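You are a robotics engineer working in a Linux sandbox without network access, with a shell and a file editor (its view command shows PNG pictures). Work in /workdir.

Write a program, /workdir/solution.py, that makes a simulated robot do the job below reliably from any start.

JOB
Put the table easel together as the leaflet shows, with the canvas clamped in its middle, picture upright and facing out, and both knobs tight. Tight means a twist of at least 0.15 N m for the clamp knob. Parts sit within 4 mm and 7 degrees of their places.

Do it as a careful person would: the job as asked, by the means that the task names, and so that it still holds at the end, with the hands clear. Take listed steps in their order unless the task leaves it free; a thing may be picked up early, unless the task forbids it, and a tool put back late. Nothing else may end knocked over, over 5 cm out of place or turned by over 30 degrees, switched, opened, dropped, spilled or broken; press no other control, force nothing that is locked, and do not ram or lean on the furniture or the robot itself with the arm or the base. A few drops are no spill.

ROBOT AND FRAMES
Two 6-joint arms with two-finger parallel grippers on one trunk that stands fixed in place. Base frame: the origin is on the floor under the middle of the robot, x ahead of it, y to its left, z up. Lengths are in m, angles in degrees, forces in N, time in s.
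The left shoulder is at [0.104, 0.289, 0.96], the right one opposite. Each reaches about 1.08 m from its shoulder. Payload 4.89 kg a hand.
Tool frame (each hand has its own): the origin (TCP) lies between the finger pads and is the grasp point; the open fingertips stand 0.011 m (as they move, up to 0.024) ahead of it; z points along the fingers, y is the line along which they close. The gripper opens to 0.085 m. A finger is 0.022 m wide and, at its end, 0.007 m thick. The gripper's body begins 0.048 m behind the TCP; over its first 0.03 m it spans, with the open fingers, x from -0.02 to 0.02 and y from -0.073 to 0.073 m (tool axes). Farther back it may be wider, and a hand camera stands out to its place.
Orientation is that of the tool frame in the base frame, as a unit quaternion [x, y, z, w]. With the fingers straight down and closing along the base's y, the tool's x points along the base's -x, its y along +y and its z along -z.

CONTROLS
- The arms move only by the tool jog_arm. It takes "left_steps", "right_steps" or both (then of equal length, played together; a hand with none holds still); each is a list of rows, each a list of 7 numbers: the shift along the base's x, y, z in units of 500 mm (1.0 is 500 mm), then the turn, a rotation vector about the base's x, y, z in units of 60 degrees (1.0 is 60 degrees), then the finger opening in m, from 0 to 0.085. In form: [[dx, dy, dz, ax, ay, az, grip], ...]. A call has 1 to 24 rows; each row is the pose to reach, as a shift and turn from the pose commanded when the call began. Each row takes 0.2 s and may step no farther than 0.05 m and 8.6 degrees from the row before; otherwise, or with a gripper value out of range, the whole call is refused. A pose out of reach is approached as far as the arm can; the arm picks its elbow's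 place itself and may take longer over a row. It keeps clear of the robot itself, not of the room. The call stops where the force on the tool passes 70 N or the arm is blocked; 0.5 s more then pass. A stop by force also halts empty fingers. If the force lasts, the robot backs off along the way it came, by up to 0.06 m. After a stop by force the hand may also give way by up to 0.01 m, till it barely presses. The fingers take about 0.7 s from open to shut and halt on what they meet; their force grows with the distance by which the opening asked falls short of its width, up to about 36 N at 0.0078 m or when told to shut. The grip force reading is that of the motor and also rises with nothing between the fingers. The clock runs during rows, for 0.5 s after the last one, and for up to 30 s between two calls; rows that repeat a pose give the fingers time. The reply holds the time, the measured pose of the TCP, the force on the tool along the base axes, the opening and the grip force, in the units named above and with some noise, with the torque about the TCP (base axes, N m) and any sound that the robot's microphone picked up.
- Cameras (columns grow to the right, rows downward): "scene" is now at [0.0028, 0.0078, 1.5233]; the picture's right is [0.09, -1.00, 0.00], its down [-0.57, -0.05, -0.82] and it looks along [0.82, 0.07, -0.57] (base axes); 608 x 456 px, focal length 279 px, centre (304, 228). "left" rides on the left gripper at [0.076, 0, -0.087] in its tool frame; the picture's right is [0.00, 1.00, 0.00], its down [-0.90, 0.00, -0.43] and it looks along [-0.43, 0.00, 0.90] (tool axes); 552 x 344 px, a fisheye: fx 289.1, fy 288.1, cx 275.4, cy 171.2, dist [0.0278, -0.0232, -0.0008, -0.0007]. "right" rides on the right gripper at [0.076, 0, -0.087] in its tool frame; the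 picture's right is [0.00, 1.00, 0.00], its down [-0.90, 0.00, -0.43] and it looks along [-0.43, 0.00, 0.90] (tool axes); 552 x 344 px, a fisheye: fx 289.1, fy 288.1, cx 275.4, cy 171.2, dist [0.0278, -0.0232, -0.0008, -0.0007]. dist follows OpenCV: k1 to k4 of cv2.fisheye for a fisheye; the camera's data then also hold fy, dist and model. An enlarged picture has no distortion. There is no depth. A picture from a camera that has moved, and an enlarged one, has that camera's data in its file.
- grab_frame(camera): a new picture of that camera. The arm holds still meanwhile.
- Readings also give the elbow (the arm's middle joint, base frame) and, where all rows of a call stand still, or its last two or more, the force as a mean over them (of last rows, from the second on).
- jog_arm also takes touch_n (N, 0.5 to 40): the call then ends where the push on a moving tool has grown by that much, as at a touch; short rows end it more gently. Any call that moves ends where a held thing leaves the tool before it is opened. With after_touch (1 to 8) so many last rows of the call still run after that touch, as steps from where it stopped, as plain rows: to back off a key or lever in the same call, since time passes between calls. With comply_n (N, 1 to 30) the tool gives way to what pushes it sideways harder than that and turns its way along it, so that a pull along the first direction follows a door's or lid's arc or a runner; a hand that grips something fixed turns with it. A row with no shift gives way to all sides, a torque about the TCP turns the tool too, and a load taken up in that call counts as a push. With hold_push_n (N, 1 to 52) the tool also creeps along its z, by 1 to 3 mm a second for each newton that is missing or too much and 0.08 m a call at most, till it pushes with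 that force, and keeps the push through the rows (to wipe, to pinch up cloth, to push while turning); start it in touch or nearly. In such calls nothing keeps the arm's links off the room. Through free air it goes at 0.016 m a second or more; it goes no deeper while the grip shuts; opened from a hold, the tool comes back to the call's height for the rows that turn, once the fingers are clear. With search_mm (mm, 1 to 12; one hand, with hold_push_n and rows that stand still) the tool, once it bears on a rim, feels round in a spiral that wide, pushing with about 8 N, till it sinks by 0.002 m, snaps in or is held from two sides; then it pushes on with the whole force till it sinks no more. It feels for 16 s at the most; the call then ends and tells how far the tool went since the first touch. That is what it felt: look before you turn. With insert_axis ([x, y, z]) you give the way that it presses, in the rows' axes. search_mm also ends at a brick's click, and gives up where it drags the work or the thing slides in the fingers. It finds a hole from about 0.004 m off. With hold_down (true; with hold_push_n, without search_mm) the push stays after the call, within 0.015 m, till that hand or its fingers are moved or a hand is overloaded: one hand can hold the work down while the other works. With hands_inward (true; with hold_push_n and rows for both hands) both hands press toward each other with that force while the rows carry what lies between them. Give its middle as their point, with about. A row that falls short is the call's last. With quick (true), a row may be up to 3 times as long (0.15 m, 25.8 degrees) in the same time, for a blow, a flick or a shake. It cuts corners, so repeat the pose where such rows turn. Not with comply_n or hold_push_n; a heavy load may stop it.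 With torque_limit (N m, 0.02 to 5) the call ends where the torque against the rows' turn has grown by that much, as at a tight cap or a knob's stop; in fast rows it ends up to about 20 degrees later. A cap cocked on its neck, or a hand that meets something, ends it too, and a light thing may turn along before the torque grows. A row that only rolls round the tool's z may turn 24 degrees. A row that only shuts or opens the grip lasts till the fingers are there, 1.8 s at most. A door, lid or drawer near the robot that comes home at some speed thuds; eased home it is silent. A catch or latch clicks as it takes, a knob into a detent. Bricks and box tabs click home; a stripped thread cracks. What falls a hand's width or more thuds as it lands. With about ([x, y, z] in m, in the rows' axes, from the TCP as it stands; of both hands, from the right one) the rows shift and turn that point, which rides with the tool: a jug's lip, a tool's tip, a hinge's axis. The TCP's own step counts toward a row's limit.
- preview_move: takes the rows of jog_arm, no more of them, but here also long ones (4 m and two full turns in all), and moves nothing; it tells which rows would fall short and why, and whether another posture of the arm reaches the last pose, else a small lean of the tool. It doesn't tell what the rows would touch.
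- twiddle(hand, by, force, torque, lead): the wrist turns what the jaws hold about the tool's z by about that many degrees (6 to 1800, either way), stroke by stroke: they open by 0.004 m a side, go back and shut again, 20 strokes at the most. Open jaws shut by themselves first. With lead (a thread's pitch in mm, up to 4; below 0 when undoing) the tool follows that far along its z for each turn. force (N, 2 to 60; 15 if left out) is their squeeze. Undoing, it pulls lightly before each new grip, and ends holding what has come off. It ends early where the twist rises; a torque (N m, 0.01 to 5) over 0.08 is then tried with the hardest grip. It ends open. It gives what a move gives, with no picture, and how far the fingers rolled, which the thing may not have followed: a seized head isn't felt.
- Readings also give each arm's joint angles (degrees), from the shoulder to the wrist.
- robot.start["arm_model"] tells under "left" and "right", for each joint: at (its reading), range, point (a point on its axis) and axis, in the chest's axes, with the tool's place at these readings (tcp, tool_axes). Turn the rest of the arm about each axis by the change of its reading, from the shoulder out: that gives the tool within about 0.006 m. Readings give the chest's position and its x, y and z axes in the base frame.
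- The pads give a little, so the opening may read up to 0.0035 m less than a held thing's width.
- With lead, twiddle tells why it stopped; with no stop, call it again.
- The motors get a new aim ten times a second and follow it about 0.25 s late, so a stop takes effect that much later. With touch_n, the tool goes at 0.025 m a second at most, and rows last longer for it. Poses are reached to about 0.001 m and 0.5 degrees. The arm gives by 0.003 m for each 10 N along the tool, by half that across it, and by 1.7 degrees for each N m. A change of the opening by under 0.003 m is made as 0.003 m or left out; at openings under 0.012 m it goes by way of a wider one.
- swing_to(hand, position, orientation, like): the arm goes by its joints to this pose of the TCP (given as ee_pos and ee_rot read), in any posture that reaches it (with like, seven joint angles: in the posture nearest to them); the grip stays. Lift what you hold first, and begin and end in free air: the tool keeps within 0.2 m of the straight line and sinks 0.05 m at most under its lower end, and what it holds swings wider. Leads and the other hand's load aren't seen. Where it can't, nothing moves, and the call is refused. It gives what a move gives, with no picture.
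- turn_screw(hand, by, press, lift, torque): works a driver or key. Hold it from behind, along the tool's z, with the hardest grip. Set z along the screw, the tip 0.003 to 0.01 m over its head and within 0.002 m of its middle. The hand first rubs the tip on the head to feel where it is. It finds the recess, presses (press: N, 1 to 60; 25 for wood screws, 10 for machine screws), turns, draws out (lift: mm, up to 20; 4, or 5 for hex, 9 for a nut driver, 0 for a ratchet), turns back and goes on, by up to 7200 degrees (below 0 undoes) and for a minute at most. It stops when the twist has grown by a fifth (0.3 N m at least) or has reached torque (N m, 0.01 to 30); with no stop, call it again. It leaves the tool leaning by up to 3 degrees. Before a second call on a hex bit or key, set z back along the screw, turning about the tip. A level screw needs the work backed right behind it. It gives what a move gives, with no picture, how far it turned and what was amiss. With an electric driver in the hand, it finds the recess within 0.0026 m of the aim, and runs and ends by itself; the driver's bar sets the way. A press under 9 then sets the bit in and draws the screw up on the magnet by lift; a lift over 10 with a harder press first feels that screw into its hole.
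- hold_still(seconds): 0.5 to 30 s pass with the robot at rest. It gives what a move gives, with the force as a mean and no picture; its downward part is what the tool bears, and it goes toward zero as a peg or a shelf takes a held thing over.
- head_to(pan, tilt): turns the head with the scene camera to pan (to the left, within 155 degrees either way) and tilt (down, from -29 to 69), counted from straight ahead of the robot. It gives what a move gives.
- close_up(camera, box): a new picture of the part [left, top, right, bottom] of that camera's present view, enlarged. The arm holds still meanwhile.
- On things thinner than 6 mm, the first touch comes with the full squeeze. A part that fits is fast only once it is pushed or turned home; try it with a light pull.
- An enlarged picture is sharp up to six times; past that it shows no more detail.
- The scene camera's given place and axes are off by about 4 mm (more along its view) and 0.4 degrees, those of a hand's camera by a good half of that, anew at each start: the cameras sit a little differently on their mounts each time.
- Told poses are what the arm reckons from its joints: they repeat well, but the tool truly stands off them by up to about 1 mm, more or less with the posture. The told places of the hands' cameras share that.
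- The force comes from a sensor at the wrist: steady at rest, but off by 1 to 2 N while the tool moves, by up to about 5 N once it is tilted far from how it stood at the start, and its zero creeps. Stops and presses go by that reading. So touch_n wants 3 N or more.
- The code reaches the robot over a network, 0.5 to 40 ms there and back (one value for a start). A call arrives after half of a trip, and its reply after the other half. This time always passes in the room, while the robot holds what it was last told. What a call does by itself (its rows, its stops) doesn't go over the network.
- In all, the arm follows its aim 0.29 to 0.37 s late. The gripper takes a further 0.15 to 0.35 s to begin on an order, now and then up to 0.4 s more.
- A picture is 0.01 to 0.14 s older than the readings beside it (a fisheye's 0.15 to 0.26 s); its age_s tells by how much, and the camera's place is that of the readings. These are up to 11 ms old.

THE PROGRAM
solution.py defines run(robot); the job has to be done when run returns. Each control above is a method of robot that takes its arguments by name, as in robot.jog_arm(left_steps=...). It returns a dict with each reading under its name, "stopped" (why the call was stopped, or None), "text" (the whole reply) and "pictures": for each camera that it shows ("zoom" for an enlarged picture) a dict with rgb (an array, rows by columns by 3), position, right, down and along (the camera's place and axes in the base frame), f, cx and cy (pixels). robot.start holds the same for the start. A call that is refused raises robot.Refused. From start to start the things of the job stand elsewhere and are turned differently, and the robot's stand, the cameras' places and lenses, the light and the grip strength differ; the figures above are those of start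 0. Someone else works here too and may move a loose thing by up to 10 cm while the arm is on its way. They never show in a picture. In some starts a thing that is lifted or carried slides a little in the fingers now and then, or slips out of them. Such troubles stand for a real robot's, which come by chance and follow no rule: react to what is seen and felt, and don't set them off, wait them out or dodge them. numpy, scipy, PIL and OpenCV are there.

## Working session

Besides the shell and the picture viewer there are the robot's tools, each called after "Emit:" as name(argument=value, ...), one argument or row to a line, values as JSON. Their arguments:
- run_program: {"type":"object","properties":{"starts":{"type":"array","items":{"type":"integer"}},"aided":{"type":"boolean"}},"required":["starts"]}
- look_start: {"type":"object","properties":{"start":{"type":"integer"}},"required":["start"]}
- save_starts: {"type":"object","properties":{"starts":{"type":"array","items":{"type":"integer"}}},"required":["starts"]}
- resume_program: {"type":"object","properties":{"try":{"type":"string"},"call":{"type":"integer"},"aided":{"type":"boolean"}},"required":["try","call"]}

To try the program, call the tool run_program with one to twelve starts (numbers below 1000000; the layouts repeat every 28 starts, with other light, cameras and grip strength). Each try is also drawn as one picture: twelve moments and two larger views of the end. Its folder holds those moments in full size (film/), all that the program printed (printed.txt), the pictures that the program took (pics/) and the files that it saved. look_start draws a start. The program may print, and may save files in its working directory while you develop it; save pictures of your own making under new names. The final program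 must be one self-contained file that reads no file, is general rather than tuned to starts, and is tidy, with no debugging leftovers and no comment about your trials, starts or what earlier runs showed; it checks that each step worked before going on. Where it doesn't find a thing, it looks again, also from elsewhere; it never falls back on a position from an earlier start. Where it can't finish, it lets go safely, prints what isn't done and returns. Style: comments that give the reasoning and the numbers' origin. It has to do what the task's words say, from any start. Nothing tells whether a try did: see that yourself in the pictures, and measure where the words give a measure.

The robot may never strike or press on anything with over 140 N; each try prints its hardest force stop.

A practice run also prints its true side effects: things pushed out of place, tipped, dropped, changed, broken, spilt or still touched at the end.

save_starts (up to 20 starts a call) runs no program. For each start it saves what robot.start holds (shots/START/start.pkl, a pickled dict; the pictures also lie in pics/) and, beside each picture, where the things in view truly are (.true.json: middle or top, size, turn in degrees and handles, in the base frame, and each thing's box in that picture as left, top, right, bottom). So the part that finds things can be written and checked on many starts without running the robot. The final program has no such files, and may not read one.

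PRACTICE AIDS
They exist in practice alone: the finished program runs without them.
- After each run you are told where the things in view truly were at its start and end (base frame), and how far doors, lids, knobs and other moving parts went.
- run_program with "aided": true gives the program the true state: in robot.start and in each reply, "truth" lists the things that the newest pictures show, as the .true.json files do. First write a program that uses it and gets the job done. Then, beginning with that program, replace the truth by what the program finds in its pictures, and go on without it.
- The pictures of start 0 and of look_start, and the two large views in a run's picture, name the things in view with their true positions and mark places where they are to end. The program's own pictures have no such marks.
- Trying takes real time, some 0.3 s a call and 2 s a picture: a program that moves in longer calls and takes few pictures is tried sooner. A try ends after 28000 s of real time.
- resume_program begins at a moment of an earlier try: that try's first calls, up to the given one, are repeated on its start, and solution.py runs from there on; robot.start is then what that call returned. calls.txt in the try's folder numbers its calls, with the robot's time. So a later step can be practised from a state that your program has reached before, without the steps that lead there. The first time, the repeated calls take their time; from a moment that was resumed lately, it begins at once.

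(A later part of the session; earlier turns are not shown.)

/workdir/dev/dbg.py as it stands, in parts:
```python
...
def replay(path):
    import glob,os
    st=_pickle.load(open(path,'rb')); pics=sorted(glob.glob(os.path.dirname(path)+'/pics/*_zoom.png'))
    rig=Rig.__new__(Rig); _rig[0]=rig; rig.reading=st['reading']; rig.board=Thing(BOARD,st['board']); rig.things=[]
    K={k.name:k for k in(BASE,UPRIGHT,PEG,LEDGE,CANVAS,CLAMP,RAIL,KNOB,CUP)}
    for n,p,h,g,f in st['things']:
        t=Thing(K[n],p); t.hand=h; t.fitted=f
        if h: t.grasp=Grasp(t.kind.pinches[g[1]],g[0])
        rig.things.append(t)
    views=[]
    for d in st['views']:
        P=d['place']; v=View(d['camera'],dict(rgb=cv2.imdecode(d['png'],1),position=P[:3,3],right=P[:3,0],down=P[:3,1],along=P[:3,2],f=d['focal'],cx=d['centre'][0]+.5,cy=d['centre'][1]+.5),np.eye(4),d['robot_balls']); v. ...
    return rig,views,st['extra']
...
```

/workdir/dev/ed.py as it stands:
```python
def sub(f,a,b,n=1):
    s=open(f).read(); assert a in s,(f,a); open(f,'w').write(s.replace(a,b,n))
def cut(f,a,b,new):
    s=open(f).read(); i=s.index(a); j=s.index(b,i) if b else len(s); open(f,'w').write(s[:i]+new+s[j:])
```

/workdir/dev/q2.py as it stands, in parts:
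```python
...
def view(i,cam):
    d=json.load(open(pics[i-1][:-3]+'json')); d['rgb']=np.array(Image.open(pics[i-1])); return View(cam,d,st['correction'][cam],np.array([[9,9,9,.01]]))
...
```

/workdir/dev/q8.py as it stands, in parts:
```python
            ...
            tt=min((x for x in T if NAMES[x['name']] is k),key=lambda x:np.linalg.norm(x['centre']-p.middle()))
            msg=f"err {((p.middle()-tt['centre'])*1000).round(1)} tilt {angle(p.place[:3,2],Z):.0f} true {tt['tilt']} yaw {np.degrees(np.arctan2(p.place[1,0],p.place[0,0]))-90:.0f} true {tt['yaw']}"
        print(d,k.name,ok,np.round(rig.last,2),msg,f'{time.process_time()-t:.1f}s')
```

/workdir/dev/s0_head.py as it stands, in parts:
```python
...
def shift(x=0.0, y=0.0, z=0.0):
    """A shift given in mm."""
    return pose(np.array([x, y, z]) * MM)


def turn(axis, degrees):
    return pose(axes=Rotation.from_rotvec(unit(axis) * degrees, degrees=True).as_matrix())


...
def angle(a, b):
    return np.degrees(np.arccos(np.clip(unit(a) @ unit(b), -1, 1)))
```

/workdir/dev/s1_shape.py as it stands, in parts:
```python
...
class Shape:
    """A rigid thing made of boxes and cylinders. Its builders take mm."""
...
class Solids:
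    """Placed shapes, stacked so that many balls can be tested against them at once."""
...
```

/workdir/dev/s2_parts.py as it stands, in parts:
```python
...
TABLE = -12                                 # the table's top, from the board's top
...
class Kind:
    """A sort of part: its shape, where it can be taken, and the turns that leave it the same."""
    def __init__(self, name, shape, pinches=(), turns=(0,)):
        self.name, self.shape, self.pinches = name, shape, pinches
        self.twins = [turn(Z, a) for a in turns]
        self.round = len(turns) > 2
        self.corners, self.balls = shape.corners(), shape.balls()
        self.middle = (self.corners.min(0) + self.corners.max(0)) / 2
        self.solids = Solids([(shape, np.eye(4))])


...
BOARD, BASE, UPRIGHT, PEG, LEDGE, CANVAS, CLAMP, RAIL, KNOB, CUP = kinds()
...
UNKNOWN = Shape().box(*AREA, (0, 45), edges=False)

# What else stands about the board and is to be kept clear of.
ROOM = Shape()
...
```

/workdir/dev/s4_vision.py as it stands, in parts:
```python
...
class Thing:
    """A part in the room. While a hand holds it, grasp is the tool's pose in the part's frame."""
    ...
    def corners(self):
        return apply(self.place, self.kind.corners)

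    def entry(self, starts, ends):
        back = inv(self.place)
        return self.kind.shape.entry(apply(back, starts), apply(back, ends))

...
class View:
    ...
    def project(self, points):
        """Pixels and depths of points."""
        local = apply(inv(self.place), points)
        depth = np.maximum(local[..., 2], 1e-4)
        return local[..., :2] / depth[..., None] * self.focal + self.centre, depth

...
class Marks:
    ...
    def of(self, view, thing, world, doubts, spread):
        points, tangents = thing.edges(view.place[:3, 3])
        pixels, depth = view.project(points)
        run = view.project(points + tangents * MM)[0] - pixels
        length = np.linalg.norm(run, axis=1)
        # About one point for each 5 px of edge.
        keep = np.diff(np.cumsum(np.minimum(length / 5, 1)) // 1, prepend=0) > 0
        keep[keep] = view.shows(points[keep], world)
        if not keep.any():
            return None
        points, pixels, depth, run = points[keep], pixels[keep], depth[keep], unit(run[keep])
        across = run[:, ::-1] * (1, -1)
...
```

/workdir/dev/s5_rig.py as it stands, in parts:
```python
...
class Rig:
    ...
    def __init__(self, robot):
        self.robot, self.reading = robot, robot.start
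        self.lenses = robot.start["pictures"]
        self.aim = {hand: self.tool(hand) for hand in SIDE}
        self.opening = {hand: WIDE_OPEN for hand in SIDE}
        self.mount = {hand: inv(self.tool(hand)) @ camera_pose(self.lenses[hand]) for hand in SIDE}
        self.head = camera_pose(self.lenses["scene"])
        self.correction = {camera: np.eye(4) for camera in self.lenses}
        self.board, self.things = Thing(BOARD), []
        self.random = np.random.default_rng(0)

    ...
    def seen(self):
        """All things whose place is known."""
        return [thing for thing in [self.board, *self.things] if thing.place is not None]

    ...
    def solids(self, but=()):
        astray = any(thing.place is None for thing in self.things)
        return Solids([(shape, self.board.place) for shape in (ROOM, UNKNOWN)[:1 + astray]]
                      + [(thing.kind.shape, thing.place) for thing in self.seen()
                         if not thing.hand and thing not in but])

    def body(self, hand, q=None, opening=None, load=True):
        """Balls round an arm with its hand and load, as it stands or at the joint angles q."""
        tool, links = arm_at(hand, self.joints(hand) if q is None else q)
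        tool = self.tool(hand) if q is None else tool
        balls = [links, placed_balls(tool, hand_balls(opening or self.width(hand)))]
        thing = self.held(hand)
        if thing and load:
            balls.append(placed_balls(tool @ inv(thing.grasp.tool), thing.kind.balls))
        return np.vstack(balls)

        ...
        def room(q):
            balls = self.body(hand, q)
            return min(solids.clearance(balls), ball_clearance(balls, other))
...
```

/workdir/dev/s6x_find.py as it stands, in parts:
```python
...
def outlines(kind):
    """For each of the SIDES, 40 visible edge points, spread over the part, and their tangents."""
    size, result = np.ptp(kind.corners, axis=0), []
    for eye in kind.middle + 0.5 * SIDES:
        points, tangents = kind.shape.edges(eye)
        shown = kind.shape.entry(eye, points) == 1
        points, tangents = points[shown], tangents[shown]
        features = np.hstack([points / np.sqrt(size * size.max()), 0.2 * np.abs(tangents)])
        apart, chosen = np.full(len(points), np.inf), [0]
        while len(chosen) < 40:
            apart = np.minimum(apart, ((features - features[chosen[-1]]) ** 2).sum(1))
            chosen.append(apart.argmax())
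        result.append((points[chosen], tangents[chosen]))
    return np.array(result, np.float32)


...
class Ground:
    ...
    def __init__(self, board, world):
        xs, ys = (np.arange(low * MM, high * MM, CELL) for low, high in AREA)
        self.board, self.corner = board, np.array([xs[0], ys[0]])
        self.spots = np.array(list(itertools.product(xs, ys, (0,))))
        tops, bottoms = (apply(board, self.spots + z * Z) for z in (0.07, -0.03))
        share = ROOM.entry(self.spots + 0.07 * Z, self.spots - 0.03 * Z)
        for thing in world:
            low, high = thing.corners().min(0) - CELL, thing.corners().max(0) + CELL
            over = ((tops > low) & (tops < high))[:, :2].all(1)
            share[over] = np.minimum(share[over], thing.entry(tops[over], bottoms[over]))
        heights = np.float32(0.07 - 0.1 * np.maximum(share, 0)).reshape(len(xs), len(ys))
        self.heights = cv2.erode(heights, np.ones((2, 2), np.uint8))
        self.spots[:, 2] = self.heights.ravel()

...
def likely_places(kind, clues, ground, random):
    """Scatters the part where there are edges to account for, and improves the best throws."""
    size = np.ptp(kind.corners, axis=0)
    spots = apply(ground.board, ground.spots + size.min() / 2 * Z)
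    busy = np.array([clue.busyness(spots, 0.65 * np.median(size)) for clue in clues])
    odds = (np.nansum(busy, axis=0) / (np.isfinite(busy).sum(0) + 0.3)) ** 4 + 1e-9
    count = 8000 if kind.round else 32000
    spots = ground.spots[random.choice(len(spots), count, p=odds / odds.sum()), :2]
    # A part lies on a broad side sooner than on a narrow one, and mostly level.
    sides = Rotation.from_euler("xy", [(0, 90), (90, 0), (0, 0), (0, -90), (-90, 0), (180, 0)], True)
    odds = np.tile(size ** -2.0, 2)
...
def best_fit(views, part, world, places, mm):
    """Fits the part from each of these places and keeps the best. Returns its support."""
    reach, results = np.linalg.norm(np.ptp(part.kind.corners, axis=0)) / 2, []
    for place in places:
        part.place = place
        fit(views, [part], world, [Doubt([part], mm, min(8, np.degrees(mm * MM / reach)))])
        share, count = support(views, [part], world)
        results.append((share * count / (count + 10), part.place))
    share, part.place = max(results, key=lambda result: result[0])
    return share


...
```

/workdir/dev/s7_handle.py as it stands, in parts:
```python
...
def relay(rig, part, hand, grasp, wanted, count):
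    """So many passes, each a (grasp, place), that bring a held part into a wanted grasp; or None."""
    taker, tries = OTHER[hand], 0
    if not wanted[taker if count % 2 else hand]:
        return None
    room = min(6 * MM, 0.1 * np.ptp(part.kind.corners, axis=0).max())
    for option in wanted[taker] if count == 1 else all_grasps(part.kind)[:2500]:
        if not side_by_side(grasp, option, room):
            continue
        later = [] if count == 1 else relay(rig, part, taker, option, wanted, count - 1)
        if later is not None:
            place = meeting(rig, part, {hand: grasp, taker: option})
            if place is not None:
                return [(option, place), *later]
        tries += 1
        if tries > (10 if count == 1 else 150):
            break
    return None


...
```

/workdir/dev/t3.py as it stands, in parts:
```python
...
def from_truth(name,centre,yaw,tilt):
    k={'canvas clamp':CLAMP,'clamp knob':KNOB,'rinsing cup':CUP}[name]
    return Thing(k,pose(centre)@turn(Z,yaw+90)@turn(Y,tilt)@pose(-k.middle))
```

```bash
cd /workdir/dev; python3 - <<'E'
from ed import *
sub('s2_parts.py','''        self.corners, self.balls = shape.corners(), shape.balls()
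''','''        self.corners = shape.corners()
''')
sub('s2_parts.py','''        self.solids = Solids([(shape, np.eye(4))])
''','''        self.size = np.ptp(self.corners, axis=0)
        self.solids = Solids([(shape, np.eye(4))])

    @functools.cached_property
    def balls(self):
        return self.shape.balls()
''')
cut('s2_parts.py','# What else stands about',None,'''
def surroundings():
    """What else stands about the board and is to be kept clear of."""
    shape = Shape()
    box = functools.partial(shape.box, edges=False)
    box((-187, 385), (-1300, 450), (-80, TABLE))                    # table
    box((380, 600), (-1300, 1300), (-80, 1200))                     # wall
    box((-900, 385), (480, 1300), (-80, 60))                        # side table, laden
    for ys in ((5, 440), (-1260, -820)):                            # leaning leaflets
        box((0, 15), ys, (0, 310), shift(166, 0, TABLE) @ turn(Y, 27))
    box((-162, 162), (-1300, -433), (TABLE, 1))                     # the other kit's board
    box((-42, -18), (-500, -472), (0, 46))                          # ... and its parts
    box((48, 92), (-510, -442), (0, 72))
    box((-135, 95), (-1300, -534), (0, 102))
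    return Kind("room", shape)


ROOM = surroundings()


''')
sub('s5_rig.py','self.board, self.things = Thing(BOARD), []','self.board, self.room, self.things = Thing(BOARD), Thing(ROOM), []')
sub('s5_rig.py','''        return [thing for thing in [self.board, *self.things] if thing.place is not None]''','''        self.room.place = self.board.place
        return [thing for thing in [self.board, self.room, *self.things] if thing.place is not None]''')
cut('s5_rig.py','        astray = any(','    def body(','''        astray = any(thing.place is None for thing in self.things)
        return Solids([(UNKNOWN, self.board.place)] * astray
                      + [(thing.kind.shape, thing.place) for thing in self.seen()
                         if not thing.hand and thing not in but])

''')
sub('s6x_find.py','share = ROOM.entry(self.spots + 0.07 * Z, self.spots - 0.03 * Z)','share = np.ones(len(tops))')
sub('s6x_find.py','''    size, result = np.ptp(kind.corners, axis=0), []''','''    size, result = kind.size, []''')
sub('s6x_find.py','''    size = np.ptp(kind.corners, axis=0)''','''    size = kind.size''')
sub('s6x_find.py','np.linalg.norm(np.ptp(part.kind.corners, axis=0))','np.linalg.norm(part.kind.size)')
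sub('s7_handle.py','np.ptp(part.kind.corners, axis=0).max()','part.kind.size.max()')
sub('s4_vision.py','''        pixels, depth = view.project(points)
        run =''','''        pixels, depth = view.project(points)
        run =''')
sub('dbg.py',"rig.board=Thing(BOARD,st['board']);","rig.board=Thing(BOARD,st['board']); rig.room=Thing(ROOM);")
sub('q8.py','''tilt {angle(p.place[:3,2],Z):.0f} true {tt['tilt']} yaw {np.degrees(np.arctan2(p.place[1,0],p.place[0,0]))-90:.0f} true {tt['yaw']}"''','''tilt {tt['tilt']} axis err {angle(p.place[:3,2],from_truth(tt['name'],tt['centre'],tt['yaw'],tt['tilt']).place[:3,2]):.0f} yaw err {(np.degrees(np.arctan2(p.place[1,0],p.place[0,0]))-90-tt['yaw']+180)%360-180:.0f}"''')
E
python3 build.py dbg.py t3.py t4.py; python3 -m cProfile -s tottime q8.py 014_start{15,14,27} | cut -c1-150 | head -36
```

```text
014_start15 clamp True [  0.9    0.71 129.  ] err [-1.1 -0.2  0.7] tilt 9 axis err 1 yaw err 0 12.9s
014_start15 cup True [ 0.68  0.6  86.  ] err [-1.5 -0.4  0.7] tilt 0 axis err 0 yaw err 63 9.4s
014_start15 knob True [ 0.79  0.73 87.  ] err [-1.6 -0.8  0.8] tilt 0 axis err 3 yaw err 56 9.5s
014_start15 knob False [ 0.48  0.33 80.  ]  9.3s
014_start14 clamp True [  0.9    0.67 150.  ] err [ 0.9 -0.2  0.5] tilt 0 axis err 0 yaw err -0 13.4s
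014_start14 cup True [  0.77   0.72 114.  ] err [ 1.4  0.5 -0.9] tilt 90 axis err 2 yaw err 93 9.0s
014_start14 knob True [ 0.72  0.68 80.  ] err [ 0.6 -0.   0. ] tilt 0 axis err 2 yaw err -132 8.2s
014_start14 knob True [ 0.74  0.73 80.  ] err [ 0.1 -0.   0.3] tilt 0 axis err 2 yaw err 93 8.5s
014_start27 clamp True [  0.92   0.74 119.  ] err [1.2 1.  1.2] tilt 9 axis err 1 yaw err 0 11.3s
014_start27 cup True [ 0.79  0.76 40.  ] err [1.7 0.5 0.9] tilt 90 axis err 1 yaw err -90 9.1s
014_start27 knob True [  0.8    0.82 142.  ] err [1.4 0.4 0.6] tilt 0 axis err 1 yaw err 41 9.1s
014_start27 knob True [ 0.7   0.78 99.  ] err [ 1.2 -0.1  0.8] tilt 0 axis err 0 yaw err -115 9.7s
         3063627 function calls (3048425 primitive calls) in 99.187 seconds

   Ordered by: internal time

   ncalls  tottime  percall  cumtime  percall filename:lineno(function)
      792   23.821    0.030   31.231    0.039 solution.py:1161(match)
   170376   15.259    0.000   15.259    0.000 {method 'reduce' of 'numpy.ufunc' objects}
     1592   10.477    0.007   10.866    0.007 solution.py:216(balls_hide)
    13655    7.575    0.001   23.954    0.002 solution.py:149(entry)
       48    6.449    0.134   37.342    0.778 solution.py:1116(__init__)
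   112889    4.680    0.000    4.723    0.000 solution.py:50(apply)
      198    3.529    0.018    4.454    0.022 solution.py:1191(lay)
      840    3.527    0.004    5.257    0.006 solution.py:1142(pixels)
       12    2.642    0.220   38.990    3.249 solution.py:1205(likely_places)
     2520    1.730    0.001    1.730    0.001 solution.py:1145(<genexpr>)
    96286    1.667    0.000    3.277    0.000 solution.py:46(inv)
       62    1.319    0.021    5.198    0.084 solution.py:655(search)
      384    1.206    0.003    1.206    0.003 {distanceTransform}
   104396    0.856    0.000    1.166    0.000 _twodim_base_impl.py:176(eye)
    18990    0.770    0.000    0.770    0.000 {built-in method numpy.array}
     1397    0.741    0.001    0.745    0.001 _methods.py:98(_clip)
     1544    0.684    0.000   15.794    0.010 solution.py:547(in_sight)
      992    0.675    0.001   10.592    0.011 solution.py:609(of)
   172024    0.609    0.000    0.609    0.000 {circle}
```

```bash
cd /workdir/dev; wc -l *.py; cat s0_head.py s1_shape.py s2_parts.py
```

```text
    88 ba.py
    31 base0.py
     3 build.py
    85 dbg.py
    17 e1.py
    43 e2.py
     4 ed.py
    41 kin.py
    14 layouts.py
    23 m1.py
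    48 mock.py
    13 mont.py
    11 q1.py
    17 q2.py
    16 q3.py
     9 q4.py
    20 q5.py
    11 q6.py
    13 q7.py
    24 q8.py
    82 s0_head.py
   142 s1_shape.py
   163 s2_parts.py
    93 s3_arm.py
   230 s4_vision.py
   267 s5_rig.py
   109 s6_survey.py
   192 s6x_find.py
   309 s7_handle.py
   214 s8_easel.py
    10 t1.py
    44 t2.py
    35 t3.py
    69 t4.py
    13 tri.py
  2503 total
"""Puts the table easel together, in the order of its leaflet."""
import contextlib
import functools
import itertools

import cv2
import numpy as np
from scipy.spatial.distance import cdist
from scipy.spatial.transform import Rotation

MM = 0.001
X, Y, Z = np.eye(3)


# ---------------------------------------------------------------------------
# Poses (4 x 4 matrices, lengths in m, angles in degrees)
# ---------------------------------------------------------------------------

def unit(v):
    v = np.asarray(v, float)
    return v / np.linalg.norm(v, axis=-1, keepdims=True)


def pose(place=(0, 0, 0), axes=np.eye(3)):
    T = np.eye(4)
    T[:3, :3], T[:3, 3] = axes, place
    return T


def shift(x=0.0, y=0.0, z=0.0):
    """A shift given in mm."""
    return pose(np.array([x, y, z]) * MM)


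def turn(axis, degrees):
    return pose(axes=Rotation.from_rotvec(unit(axis) * degrees, degrees=True).as_matrix())


def frame(place, z, y):
    """The pose with this z axis whose y axis is nearest to y."""
    z = unit(z)
    y = unit(y - z * np.dot(y, z))
    return pose(place, np.column_stack([np.cross(y, z), y, z]))


def inv(T):
    return pose(-T[:3, :3].T @ T[:3, 3], T[:3, :3].T)


def apply(T, points):
    return np.asarray(points) @ T[:3, :3].T + T[:3, 3]


def moved(T, by):
    """T shifted along the axes that it is given in."""
    return pose(T[:3, 3] + by, T[:3, :3])


def twist(step):
    """A small motion: a shift and a rotation vector (radians)."""
    return pose(step[:3], Rotation.from_rotvec(step[3:]).as_matrix())


def rotation_between(A, B):
    """The rotation vector (degrees) that takes A's axes to B's."""
    return Rotation.from_matrix(B[:3, :3] @ A[:3, :3].T).as_rotvec(degrees=True)


def gap(A, B):
    """Distance (m) and angle (degrees) between two poses."""
    return np.linalg.norm(A[:3, 3] - B[:3, 3]), np.linalg.norm(rotation_between(A, B))


def between(A, B, share):
    spin = Rotation.from_rotvec(rotation_between(A, B) * share, degrees=True).as_matrix()
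    return pose(A[:3, 3] + share * (B[:3, 3] - A[:3, 3]), spin @ A[:3, :3])


def angle(a, b):
    return np.degrees(np.arccos(np.clip(unit(a) @ unit(b), -1, 1)))


# ---------------------------------------------------------------------------
# Shapes: solids (for collisions and for what hides what) and edges (to be seen)
# ---------------------------------------------------------------------------

class Shape:
    """A rigid thing made of boxes and cylinders. Its builders take mm."""

    def __init__(self):
        self.boxes, self.cylinders = [], []     # (pose, half sizes); cylinders run along z
        self.points, self.tangents = np.zeros((0, 3)), np.zeros((0, 3))

    def _edge(self, points, tangents, at):
        self.points = np.vstack([self.points, apply(at, points * MM)])
        self.tangents = np.vstack([self.tangents, tangents @ at[:3, :3].T])

    def line(self, a, b, at=np.eye(4)):
        """Edge points 1 mm apart; the last millimetre at a corner is left out."""
        a, b = np.array(a, float), np.array(b, float)
        length = np.linalg.norm(b - a)
        share = np.linspace(1, length - 1, max(2, round(length) - 1))[:, None] / length
        self._edge(a + share * (b - a), np.tile(unit(b - a), (len(share), 1)), at)
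        return self

    def rect(self, xs, ys, z, at=np.eye(4)):
        for x in xs:
            self.line((x, ys[0], z), (x, ys[1], z), at)
        for y in ys:
            self.line((xs[0], y, z), (xs[1], y, z), at)
        return self

    def ring(self, radius, z, at=np.eye(4)):
        a = np.linspace(0, 2 * np.pi, max(40, round(6 * radius)), endpoint=False)
        self._edge(np.column_stack([radius * np.cos(a), radius * np.sin(a), 0 * a + z]),
                   np.column_stack([-np.sin(a), np.cos(a), 0 * a]), at)
        return self

    def box(self, xs, ys, zs, at=np.eye(4), edges=True):
        span = np.array([xs, ys, zs], float)
        self.boxes.append((at @ shift(*span.mean(1)), np.ptp(span, axis=1) / 2 * MM))
        if edges:
            for z in zs:
                self.rect(xs, ys, z, at)
            for x, y in itertools.product(xs, ys):
                self.line((x, y, zs[0]), (x, y, zs[1]), at)
        return self

    def cylinder(self, radius, zs, rims=(0, 1)):
        half = np.array([radius, radius, (zs[1] - zs[0]) / 2]) * MM
        self.cylinders.append((shift(z=np.mean(zs)), half))
        for end in rims:
            self.ring(radius, zs[end])
        return self

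    def edges(self, eye):
        """Edge points and tangents, with the cylinders' outlines as seen from eye."""
        points, tangents = [self.points], [self.tangents]
        for at, (radius, _, half) in self.cylinders:
            bearing = np.arctan2(eye[1], eye[0])
            spread = np.arccos(min(1, radius / max(np.hypot(eye[0], eye[1]), 1e-6)))
            z = at[2, 3] + np.arange(-half + MM, half - 0.5 * MM, 0.7 * MM)
            for a in (bearing - spread, bearing + spread):
                points.append(np.column_stack([0 * z + radius * np.cos(a),
                                               0 * z + radius * np.sin(a), z]))
                tangents.append(np.tile(Z, (len(z), 1)))
        return np.vstack(points), np.vstack(tangents)

    def entry(self, starts, ends):
        """At what share of the way from start to end each ray meets the shape; 1 if it doesn't."""
        share = np.ones(len(ends))
        for round_, solids in ((False, self.boxes), (True, self.cylinders)):
            for at, half in solids:
                half = half - 0.3 * MM          # so that a solid's own near edges stay in sight
                start = apply(inv(at), starts)
                way = apply(inv(at), ends) - start + 1e-12
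                low, high = (-half - start) / way, (half - start) / way
                enter, leave = np.minimum(low, high).max(1), np.maximum(low, high).min(1)
                if round_:
                    a, b = (way[:, :2] ** 2).sum(1), (way[:, :2] * start[..., :2]).sum(1)
                    root = b * b - a * ((start[..., :2] ** 2).sum(-1) - half[0] ** 2)
                    root = np.sqrt(np.maximum(root, 0))
                    enter = np.maximum(enter, (-b - root) / a)
                    leave = np.minimum(leave, (-b + root) / a)
                share = np.where((enter < leave) & (leave > 0), np.minimum(share, enter), share)
        return share

    def balls(self):
        """Balls (x, y, z, radius) that fill the shape, to stand for it while it is carried."""
        balls = []
        for at, half in self.boxes + self.cylinders:
            radius = min(half.min(), 20 * MM)
            steps = [np.linspace(radius - h, h - radius, int((h - radius) / (5 * MM) + 1.9))
                     for h in half]
            centres = apply(at, list(itertools.product(*steps)))
            balls.append(np.column_stack([centres, np.full(len(centres), radius)]))
        return np.vstack(balls)

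    def corners(self):
        signs = np.array(list(itertools.product((-1, 1), repeat=3)))
        return np.vstack([apply(at, signs * half) for at, half in self.boxes + self.cylinders])


class Solids:
    """Placed shapes, stacked so that many balls can be tested against them at once."""

    def __init__(self, placed):
        solids = [(T @ at, half, round_) for shape, T in placed
                  for round_, group in ((False, shape.boxes), (True, shape.cylinders))
                  for at, half in group]
        self.into = np.array([inv(at)[:3] for at, _, _ in solids])
        self.half = np.array([half for _, half, _ in solids])
        self.round = np.array([round_ for _, _, round_ in solids])

    def distances(self, balls):
        """For each ball the distance to the nearest solid; negative where they overlap."""
        local = np.abs(self.into[:, :, :3] @ balls[:, :3].T + self.into[:, :, 3:])
        local[self.round, 0] = np.hypot(local[self.round, 0], local[self.round, 1])
        local[self.round, 1] = 0
        out = local - self.half[:, :, None]
        distance = np.sqrt((np.maximum(out, 0) ** 2).sum(1)) + np.minimum(out.max(1), 0)
        return distance.min(0) - balls[:, 3]

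    def clearance(self, balls):
        return self.distances(balls).min()


def placed_balls(T, balls):
    return np.column_stack([apply(T, balls[:, :3]), balls[:, 3]])


def ball_clearance(a, b):
    return (cdist(a[:, :3], b[:, :3]) - a[:, 3:] - b[:, 3]).min()


def balls_hide(balls, eye, points):
    """Which of the points the balls hide from eye. A camera's own housing hides nothing."""
    centres = balls[:, :3] - eye
    length = np.linalg.norm(points - eye, axis=1)[:, None]
    along = (points - eye) / length @ centres.T
    across = (centres ** 2).sum(1) - along ** 2
    return ((across < balls[:, 3] ** 2) & (along > 15 * MM) & (along < length)).any(1)


# ---------------------------------------------------------------------------
# The kit and its table. All sizes are in mm, measured by triangulation in
# enlarged pictures. Each part is drawn as it sits in the easel: x to the back,
# y to the left, z up along the uprights.
# ---------------------------------------------------------------------------

BOARD_HEIGHT = 0.742                        # the parts board's top over the floor, m
TABLE = -12                                 # the table's top, from the board's top
SPAN = 55                                   # from the easel's middle to each upright
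BLOCK = shift(51.6, 0, 65.3) @ turn(Y, 10)  # top of the base's leaning block, between its sockets
CUP_RECESS = shift(-22.2, 0, 21)            # middle of the recess's rim in the base
SOCKET_DEPTH, RECESS_DEPTH = 40, 8
UPRIGHT_LENGTH, STUD_END, PEG_HOLE = 274.2, 300, 78
PEG_HEAD, PEG_PIN = 18, 22
BAR = 16                                    # thickness of the ledge and the clamp without the lip
CANVAS_HEIGHT, RAIL_THICKNESS, KNOB_HEIGHT, CUP_HEIGHT = 130, 12, 16, 42
ALONG_HOLE = turn(Y, -90)                   # turns a z axis to point out of an upright's front


class Pinch:
    """Two opposite faces that the pads can take.

    at: their middle, with y from one face to the other; size: their extent along at's x and z.
    """

    def __init__(self, width, at, size):
        self.width, self.at, self.size = width * MM, at, np.array(size) * MM


def box_pinch(axis, xs, ys, zs):
    span = np.array([xs, ys, zs], float)
    at = shift(*span.mean(1)) @ (turn(Z, 90), np.eye(4), turn(X, 90))[axis]
    size = np.abs(at[:3, :3].T @ np.ptp(span, axis=1))
    return Pinch(size[1], at, size[[0, 2]])


def round_pinches(radius, zs, by_ends):
    """A cylinder is taken across any diameter, on a strip 4 mm wide, or by its two ends."""
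    middle, length = shift(z=np.mean(zs)), zs[1] - zs[0]
    pinches = [Pinch(2 * radius, middle @ turn(Z, a), (4, length)) for a in range(0, 180, 15)]
    if by_ends:
        pinches.append(Pinch(by_ends, shift(z=zs[1] - by_ends / 2) @ turn(X, 90), (radius, radius)))
    return pinches


class Kind:
    """A sort of part: its shape, where it can be taken, and the turns that leave it the same."""

    def __init__(self, name, shape, pinches=(), turns=(0,)):
        self.name, self.shape, self.pinches = name, shape, pinches
        self.twins = [turn(Z, a) for a in turns]
        self.round = len(turns) > 2
        self.corners = shape.corners()
        self.middle = (self.corners.min(0) + self.corners.max(0)) / 2
        self.size = np.ptp(self.corners, axis=0)
        self.solids = Solids([(shape, np.eye(4))])

    def balls(self):
        return self.shape.balls()


def bar_with_lip(name, half_length, plain, lipped, lip):
    """The ledge and the clamp: a bar with two slots and a lip along its front.

    plain, lipped and lip are the heights of its two faces and of the lip's edge.
    """
    front, inner, back, ys = -32.5, -25.7, 16.1, (-half_length, half_length)
    shape = Shape().box((front, back), ys, (0, BAR), edges=False)
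    shape.box((front, inner), ys, sorted((plain, lip)), edges=False)
    profile = [(front, plain), (back, plain), (back, lipped), (inner, lipped), (inner, lip),
               (front, lip)]
    for (x, z), (next_x, next_z) in zip(profile, profile[1:] + profile[:1]):
        shape.line((x, ys[0], z), (x, ys[1], z))
        for y in ys:
            shape.line((x, y, z), (next_x, y, next_z))
    for y, z in itertools.product((-SPAN, SPAN), (0, BAR)):
        shape.rect((-7.9, 7.9), (y - 11.9, y + 11.9), z)
    return Kind(name, shape, [box_pinch(0, (front, back), ys, (0, BAR)),
                              box_pinch(2, (front, inner), ys, sorted((plain, lip))),
                              box_pinch(2, (inner + 3, back), ys, (0, BAR))])


def kinds():
    any_turn = range(0, 360, 15)

    board = Shape().box((-160, 160), (-410, 410), (TABLE, 0))
    board.box((-135, -105), (-75, 75), (0, 28))                     # holder of the pegs
    board.box((9.3, 24.7), (-320, -220), (0, 7))                    # batten for the clamp
    for xs in ((88.5, 100.2), (119.8, 131.5)):                      # rack of the canvas
        board.box(xs, (-330, -230), (0, 22))
    for x in (-75, 75):                                             # battens under the uprights
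        board.box((x - 6, x + 6), (125, 225), (0, 8))

    base = Shape().box((-52.1, 124.7), (-94.9, 94.9), (1, 21))
    base.box((-18, 18), (-84.9, 84.9), (-50, 0), BLOCK).ring(20.5, 0, CUP_RECESS)
    for y in (-SPAN, SPAN):
        base.rect((-7.15, 7.15), (y - 11.2, y + 11.2), 0, BLOCK)

    wood = (-7, 7), (-11, 11), (0, UPRIGHT_LENGTH)
    upright = Shape().box(*wood).cylinder(3, (UPRIGHT_LENGTH, STUD_END), rims=(1,))
    for face in wood[0]:
        upright.ring(4.1, face, shift(z=PEG_HOLE) @ ALONG_HOLE)

    peg = Shape().cylinder(7, (0, PEG_HEAD)).cylinder(3.5, (0.8 - PEG_PIN, 0), rims=())
    peg.ring(2.9, -PEG_PIN)                                         # the pin's tip is chamfered

    bar = (-11, 11), (-75, 75), (0, RAIL_THICKNESS)
    rail = Shape().box(*bar)
    for y, z in itertools.product((-SPAN, SPAN), (0, RAIL_THICKNESS)):
        rail.ring(3.75, z, shift(y=y))

    sheet = (-8, 8), (-80, 80), (0, CANVAS_HEIGHT)
    knob = Shape().cylinder(13.8, (4, KNOB_HEIGHT)).cylinder(8, (0, 4), rims=(0,))
    knob.ring(3.2, KNOB_HEIGHT).ring(3.2, 0)
    return (Kind("board", board), Kind("base", base),
            Kind("upright", upright, [box_pinch(axis, *wood) for axis in (1, 0)], (0, 180)),
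            Kind("peg", peg, round_pinches(7, (0, PEG_HEAD), None), any_turn),
            bar_with_lip("ledge", 100, 0, BAR, 23),
            Kind("canvas", Shape().box(*sheet), [box_pinch(0, *sheet)]),
            bar_with_lip("clamp", 78, BAR, 0, -7),
            Kind("top rail", rail, [box_pinch(axis, *bar) for axis in (0, 2)], (0, 180)),
            Kind("knob", knob, round_pinches(13.8, (4, KNOB_HEIGHT), KNOB_HEIGHT), any_turn),
            Kind("cup", Shape().cylinder(20, (0, CUP_HEIGHT)).ring(18.7, CUP_HEIGHT),
                 round_pinches(20, (0, CUP_HEIGHT), CUP_HEIGHT), any_turn))


BOARD, BASE, UPRIGHT, PEG, LEDGE, CANVAS, CLAMP, RAIL, KNOB, CUP = kinds()

# Where the board's holders present the parts, from the middle of its top. These
# are first guesses: each part is looked at before it is taken.
PRESENTED = [(BASE, shift()),
             (UPRIGHT, shift(-150, 145, 15) @ turn(Y, 90)),
             (UPRIGHT, shift(-150, 205, 15) @ turn(Y, 90)),
             (PEG, shift(-120, -50, 28)), (PEG, shift(-120, 50, 28)),
             (LEDGE, shift(-30, 284.3) @ turn(Z, 90)),
             (CANVAS, shift(110, -280)),
             (RAIL, shift(-30, 365) @ turn(Z, 90))]

# Where loose parts may lie, and how high they reach while it isn't known where.
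AREA = (-186, 330), (-520, 450)
UNKNOWN = Shape().box(*AREA, (0, 45), edges=False)


def surroundings():
    """What else stands about the board and is to be kept clear of."""
    shape = Shape()
    box = functools.partial(shape.box, edges=False)
    box((-187, 385), (-1300, 450), (-80, TABLE))                    # table
    box((380, 600), (-1300, 1300), (-80, 1200))                     # wall
    box((-900, 385), (480, 1300), (-80, 60))                        # side table, laden
    for ys in ((5, 440), (-1260, -820)):                            # leaning leaflets
        box((0, 15), ys, (0, 310), shift(166, 0, TABLE) @ turn(Y, 27))
    box((-162, 162), (-1300, -433), (TABLE, 1))                     # the other kit's board
    box((-42, -18), (-500, -472), (0, 46))                          # ... and its parts
    box((48, 92), (-510, -442), (0, 72))
    box((-135, 95), (-1300, -534), (0, 102))
    return Kind("room", shape)


ROOM = surroundings()
```

```bash
cd /workdir/dev; cat s3_arm.py
```

```text
# ---------------------------------------------------------------------------
# The arms: lengths from robot.start["arm_model"], outlines from pictures of one
# hand taken by the other. Joint angles are the six that move, in degrees.
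# ---------------------------------------------------------------------------

OTHER = {"left": "right", "right": "left"}
SIDE = {"left": 1, "right": -1}
UPPER_ARM, FOREARM, WRIST_OUT, WRIST_ON, WRIST_TO_TCP = 0.425, 0.392, 0.134, 0.100, 0.242
WIDE_OPEN = 0.085
# The joints' ranges, less a reserve; the elbow never quite straight, the wrist never flipped.
JOINT_LOW = np.array([-80, -40, 13, -40, 12, -171])
JOINT_HIGH = np.array([80, 100, 155, 255, 165, 171])


def arm_root(hand):
    return np.array([0.06, SIDE[hand] * 0.42, 0.96])


def solve_arm(hand, T):
    """Joint angles for tool poses (..., 4, 4); NaN where the arm can't take the pose."""
    side, x, z = SIDE[hand], T[..., :3, 0], T[..., :3, 2]
    wrist = T[..., :3, 3] - WRIST_TO_TCP * z - arm_root(hand)
    with np.errstate(invalid="ignore"):
        heading = (np.arctan2(wrist[..., 1], wrist[..., 0])
                   + side * np.arcsin(WRIST_OUT / np.hypot(wrist[..., 0], wrist[..., 1])))
        ahead = np.stack([np.cos(heading), np.sin(heading), 0 * heading], -1)
        q5 = np.arccos(-side * (z * np.cross(Z, ahead)).sum(-1))
        pitch = np.arctan2((z * ahead).sum(-1), z[..., 2]) - np.pi / 2
        link = np.sin(pitch)[..., None] * ahead + np.cos(pitch)[..., None] * Z
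        far, high = ((wrist - WRIST_ON * link) * ahead).sum(-1), (wrist - WRIST_ON * link)[..., 2]
        q3 = np.arccos((far ** 2 + high ** 2 - UPPER_ARM ** 2 - FOREARM ** 2)
                       / (2 * UPPER_ARM * FOREARM))
    q2 = np.arctan2(far, high) - np.arctan2(FOREARM * np.sin(q3), UPPER_ARM + FOREARM * np.cos(q3))
    q4 = (q2 + q3 + np.pi / 2 - pitch + 1.3) % (2 * np.pi) - 1.3
    q6 = -side * np.arctan2((x * np.cross(link, z)).sum(-1), -(x * link).sum(-1))
    q = np.degrees(np.stack([-side * heading, q2, q3, q4, q5, q6], -1))
    return np.where(((q >= JOINT_LOW) & (q <= JOINT_HIGH)).all(-1, keepdims=True), q, np.nan)


def strain(q):
    """Grows as joints near their ends or a singular posture; infinite out of reach."""
    reserve = np.minimum(q - JOINT_LOW, JOINT_HIGH - q)
    return np.nan_to_num((np.maximum(0, 1 - reserve / 25) ** 2).sum(-1), nan=np.inf)


def arm_at(hand, q):
    """The tool's pose at these joint angles, and balls round the links with 5 mm to spare."""
    side = SIDE[hand]
    q1, q2, q3, q4, q5, q6 = np.radians(q)
    ahead = np.array([np.cos(q1), -side * np.sin(q1), 0])
    inward = np.array([-np.sin(q1), -side * np.cos(q1), 0])

    def leaning(from_vertical):
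        return np.sin(from_vertical) * ahead + np.cos(from_vertical) * Z

    link = leaning(q2 + q3 - q4 + np.pi / 2)
    elbow = arm_root(hand) + UPPER_ARM * leaning(q2)
    forearm_end = elbow + FOREARM * leaning(q2 + q3)
    corner = forearm_end + WRIST_OUT * inward
    wrist = corner + WRIST_ON * link
    z = np.sin(q5) * leaning(q2 + q3 - q4 + np.pi) + np.cos(q5) * inward
    x = -np.cos(q6) * link + side * np.sin(q6) * np.cross(z, link)
    capsules = [(arm_root(hand) + 0.138 * inward, elbow + 0.138 * inward, 0.068, 6),
                (elbow, forearm_end, 0.052, 10),
                (forearm_end, forearm_end, 0.069, 1),
                (forearm_end - 0.02 * inward, corner, 0.047, 5),
                (corner - 0.025 * link, wrist, 0.047, 4),
                (wrist - 0.025 * z, wrist + 0.08 * z, 0.045, 4)]
    balls = np.vstack([np.linspace([*a, radius], [*b, radius], n) for a, b, radius, n in capsules])
    return pose(wrist + WRIST_TO_TCP * z, np.column_stack([x, np.cross(z, x), z])), balls


def fingertip(opening):
    """How far the fingertips stand ahead of the TCP: they swing on links 57 mm long."""
    return 0.011 + 0.055 * (np.sqrt(1 - (opening / 0.1143 - 0.0876) ** 2) - 0.755)


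@functools.lru_cache(maxsize=None)
def hand_balls(opening):
    """Balls that fill the gripper and its camera at this opening, in the tool's frame."""
    tip, half, share = fingertip(opening) / MM, opening / 2 / MM, opening / WIDE_OPEN
    finger = [(x, half + 3.5, tip - z, 3.5) for x in (-7.5, 0, 7.5) for z in (3.5, 11, 18, 26, 34)]
    finger += [(x, half + y, tip - 1.2, 1.2) for x in (-9.8, 9.8) for y in (1.2, 5.8)]
    finger += [(x, half + 8.5, tip - z, 5.5) for x in (-3, 3) for z in (12, 21, 30)]
    for x in (-1, 1):
        finger += list(np.linspace((7 * x, half + 15 + 8 * share, tip - 48, 9),
                                   (8 * x, 60 + 5 * share, -72 - 18 * share, 10), 5))
        finger += list(np.linspace((11 * x, half + 8, tip - 45, 7), (13 * x, 14, -78, 7), 4))
    body = [(0, 0, -69, 20), (0, 24, -88, 22), (0, -24, -88, 22), (0, 0, -132, 41), (0, 0, -155, 41),
            (82, 0, -105, 20), (55, 0, -119, 10), (-44, 8, -103, 18), (-44, -8, -103, 18)]
    return np.vstack([finger, np.array(finger) * (1, -1, 1, 1), body]) * MM
```

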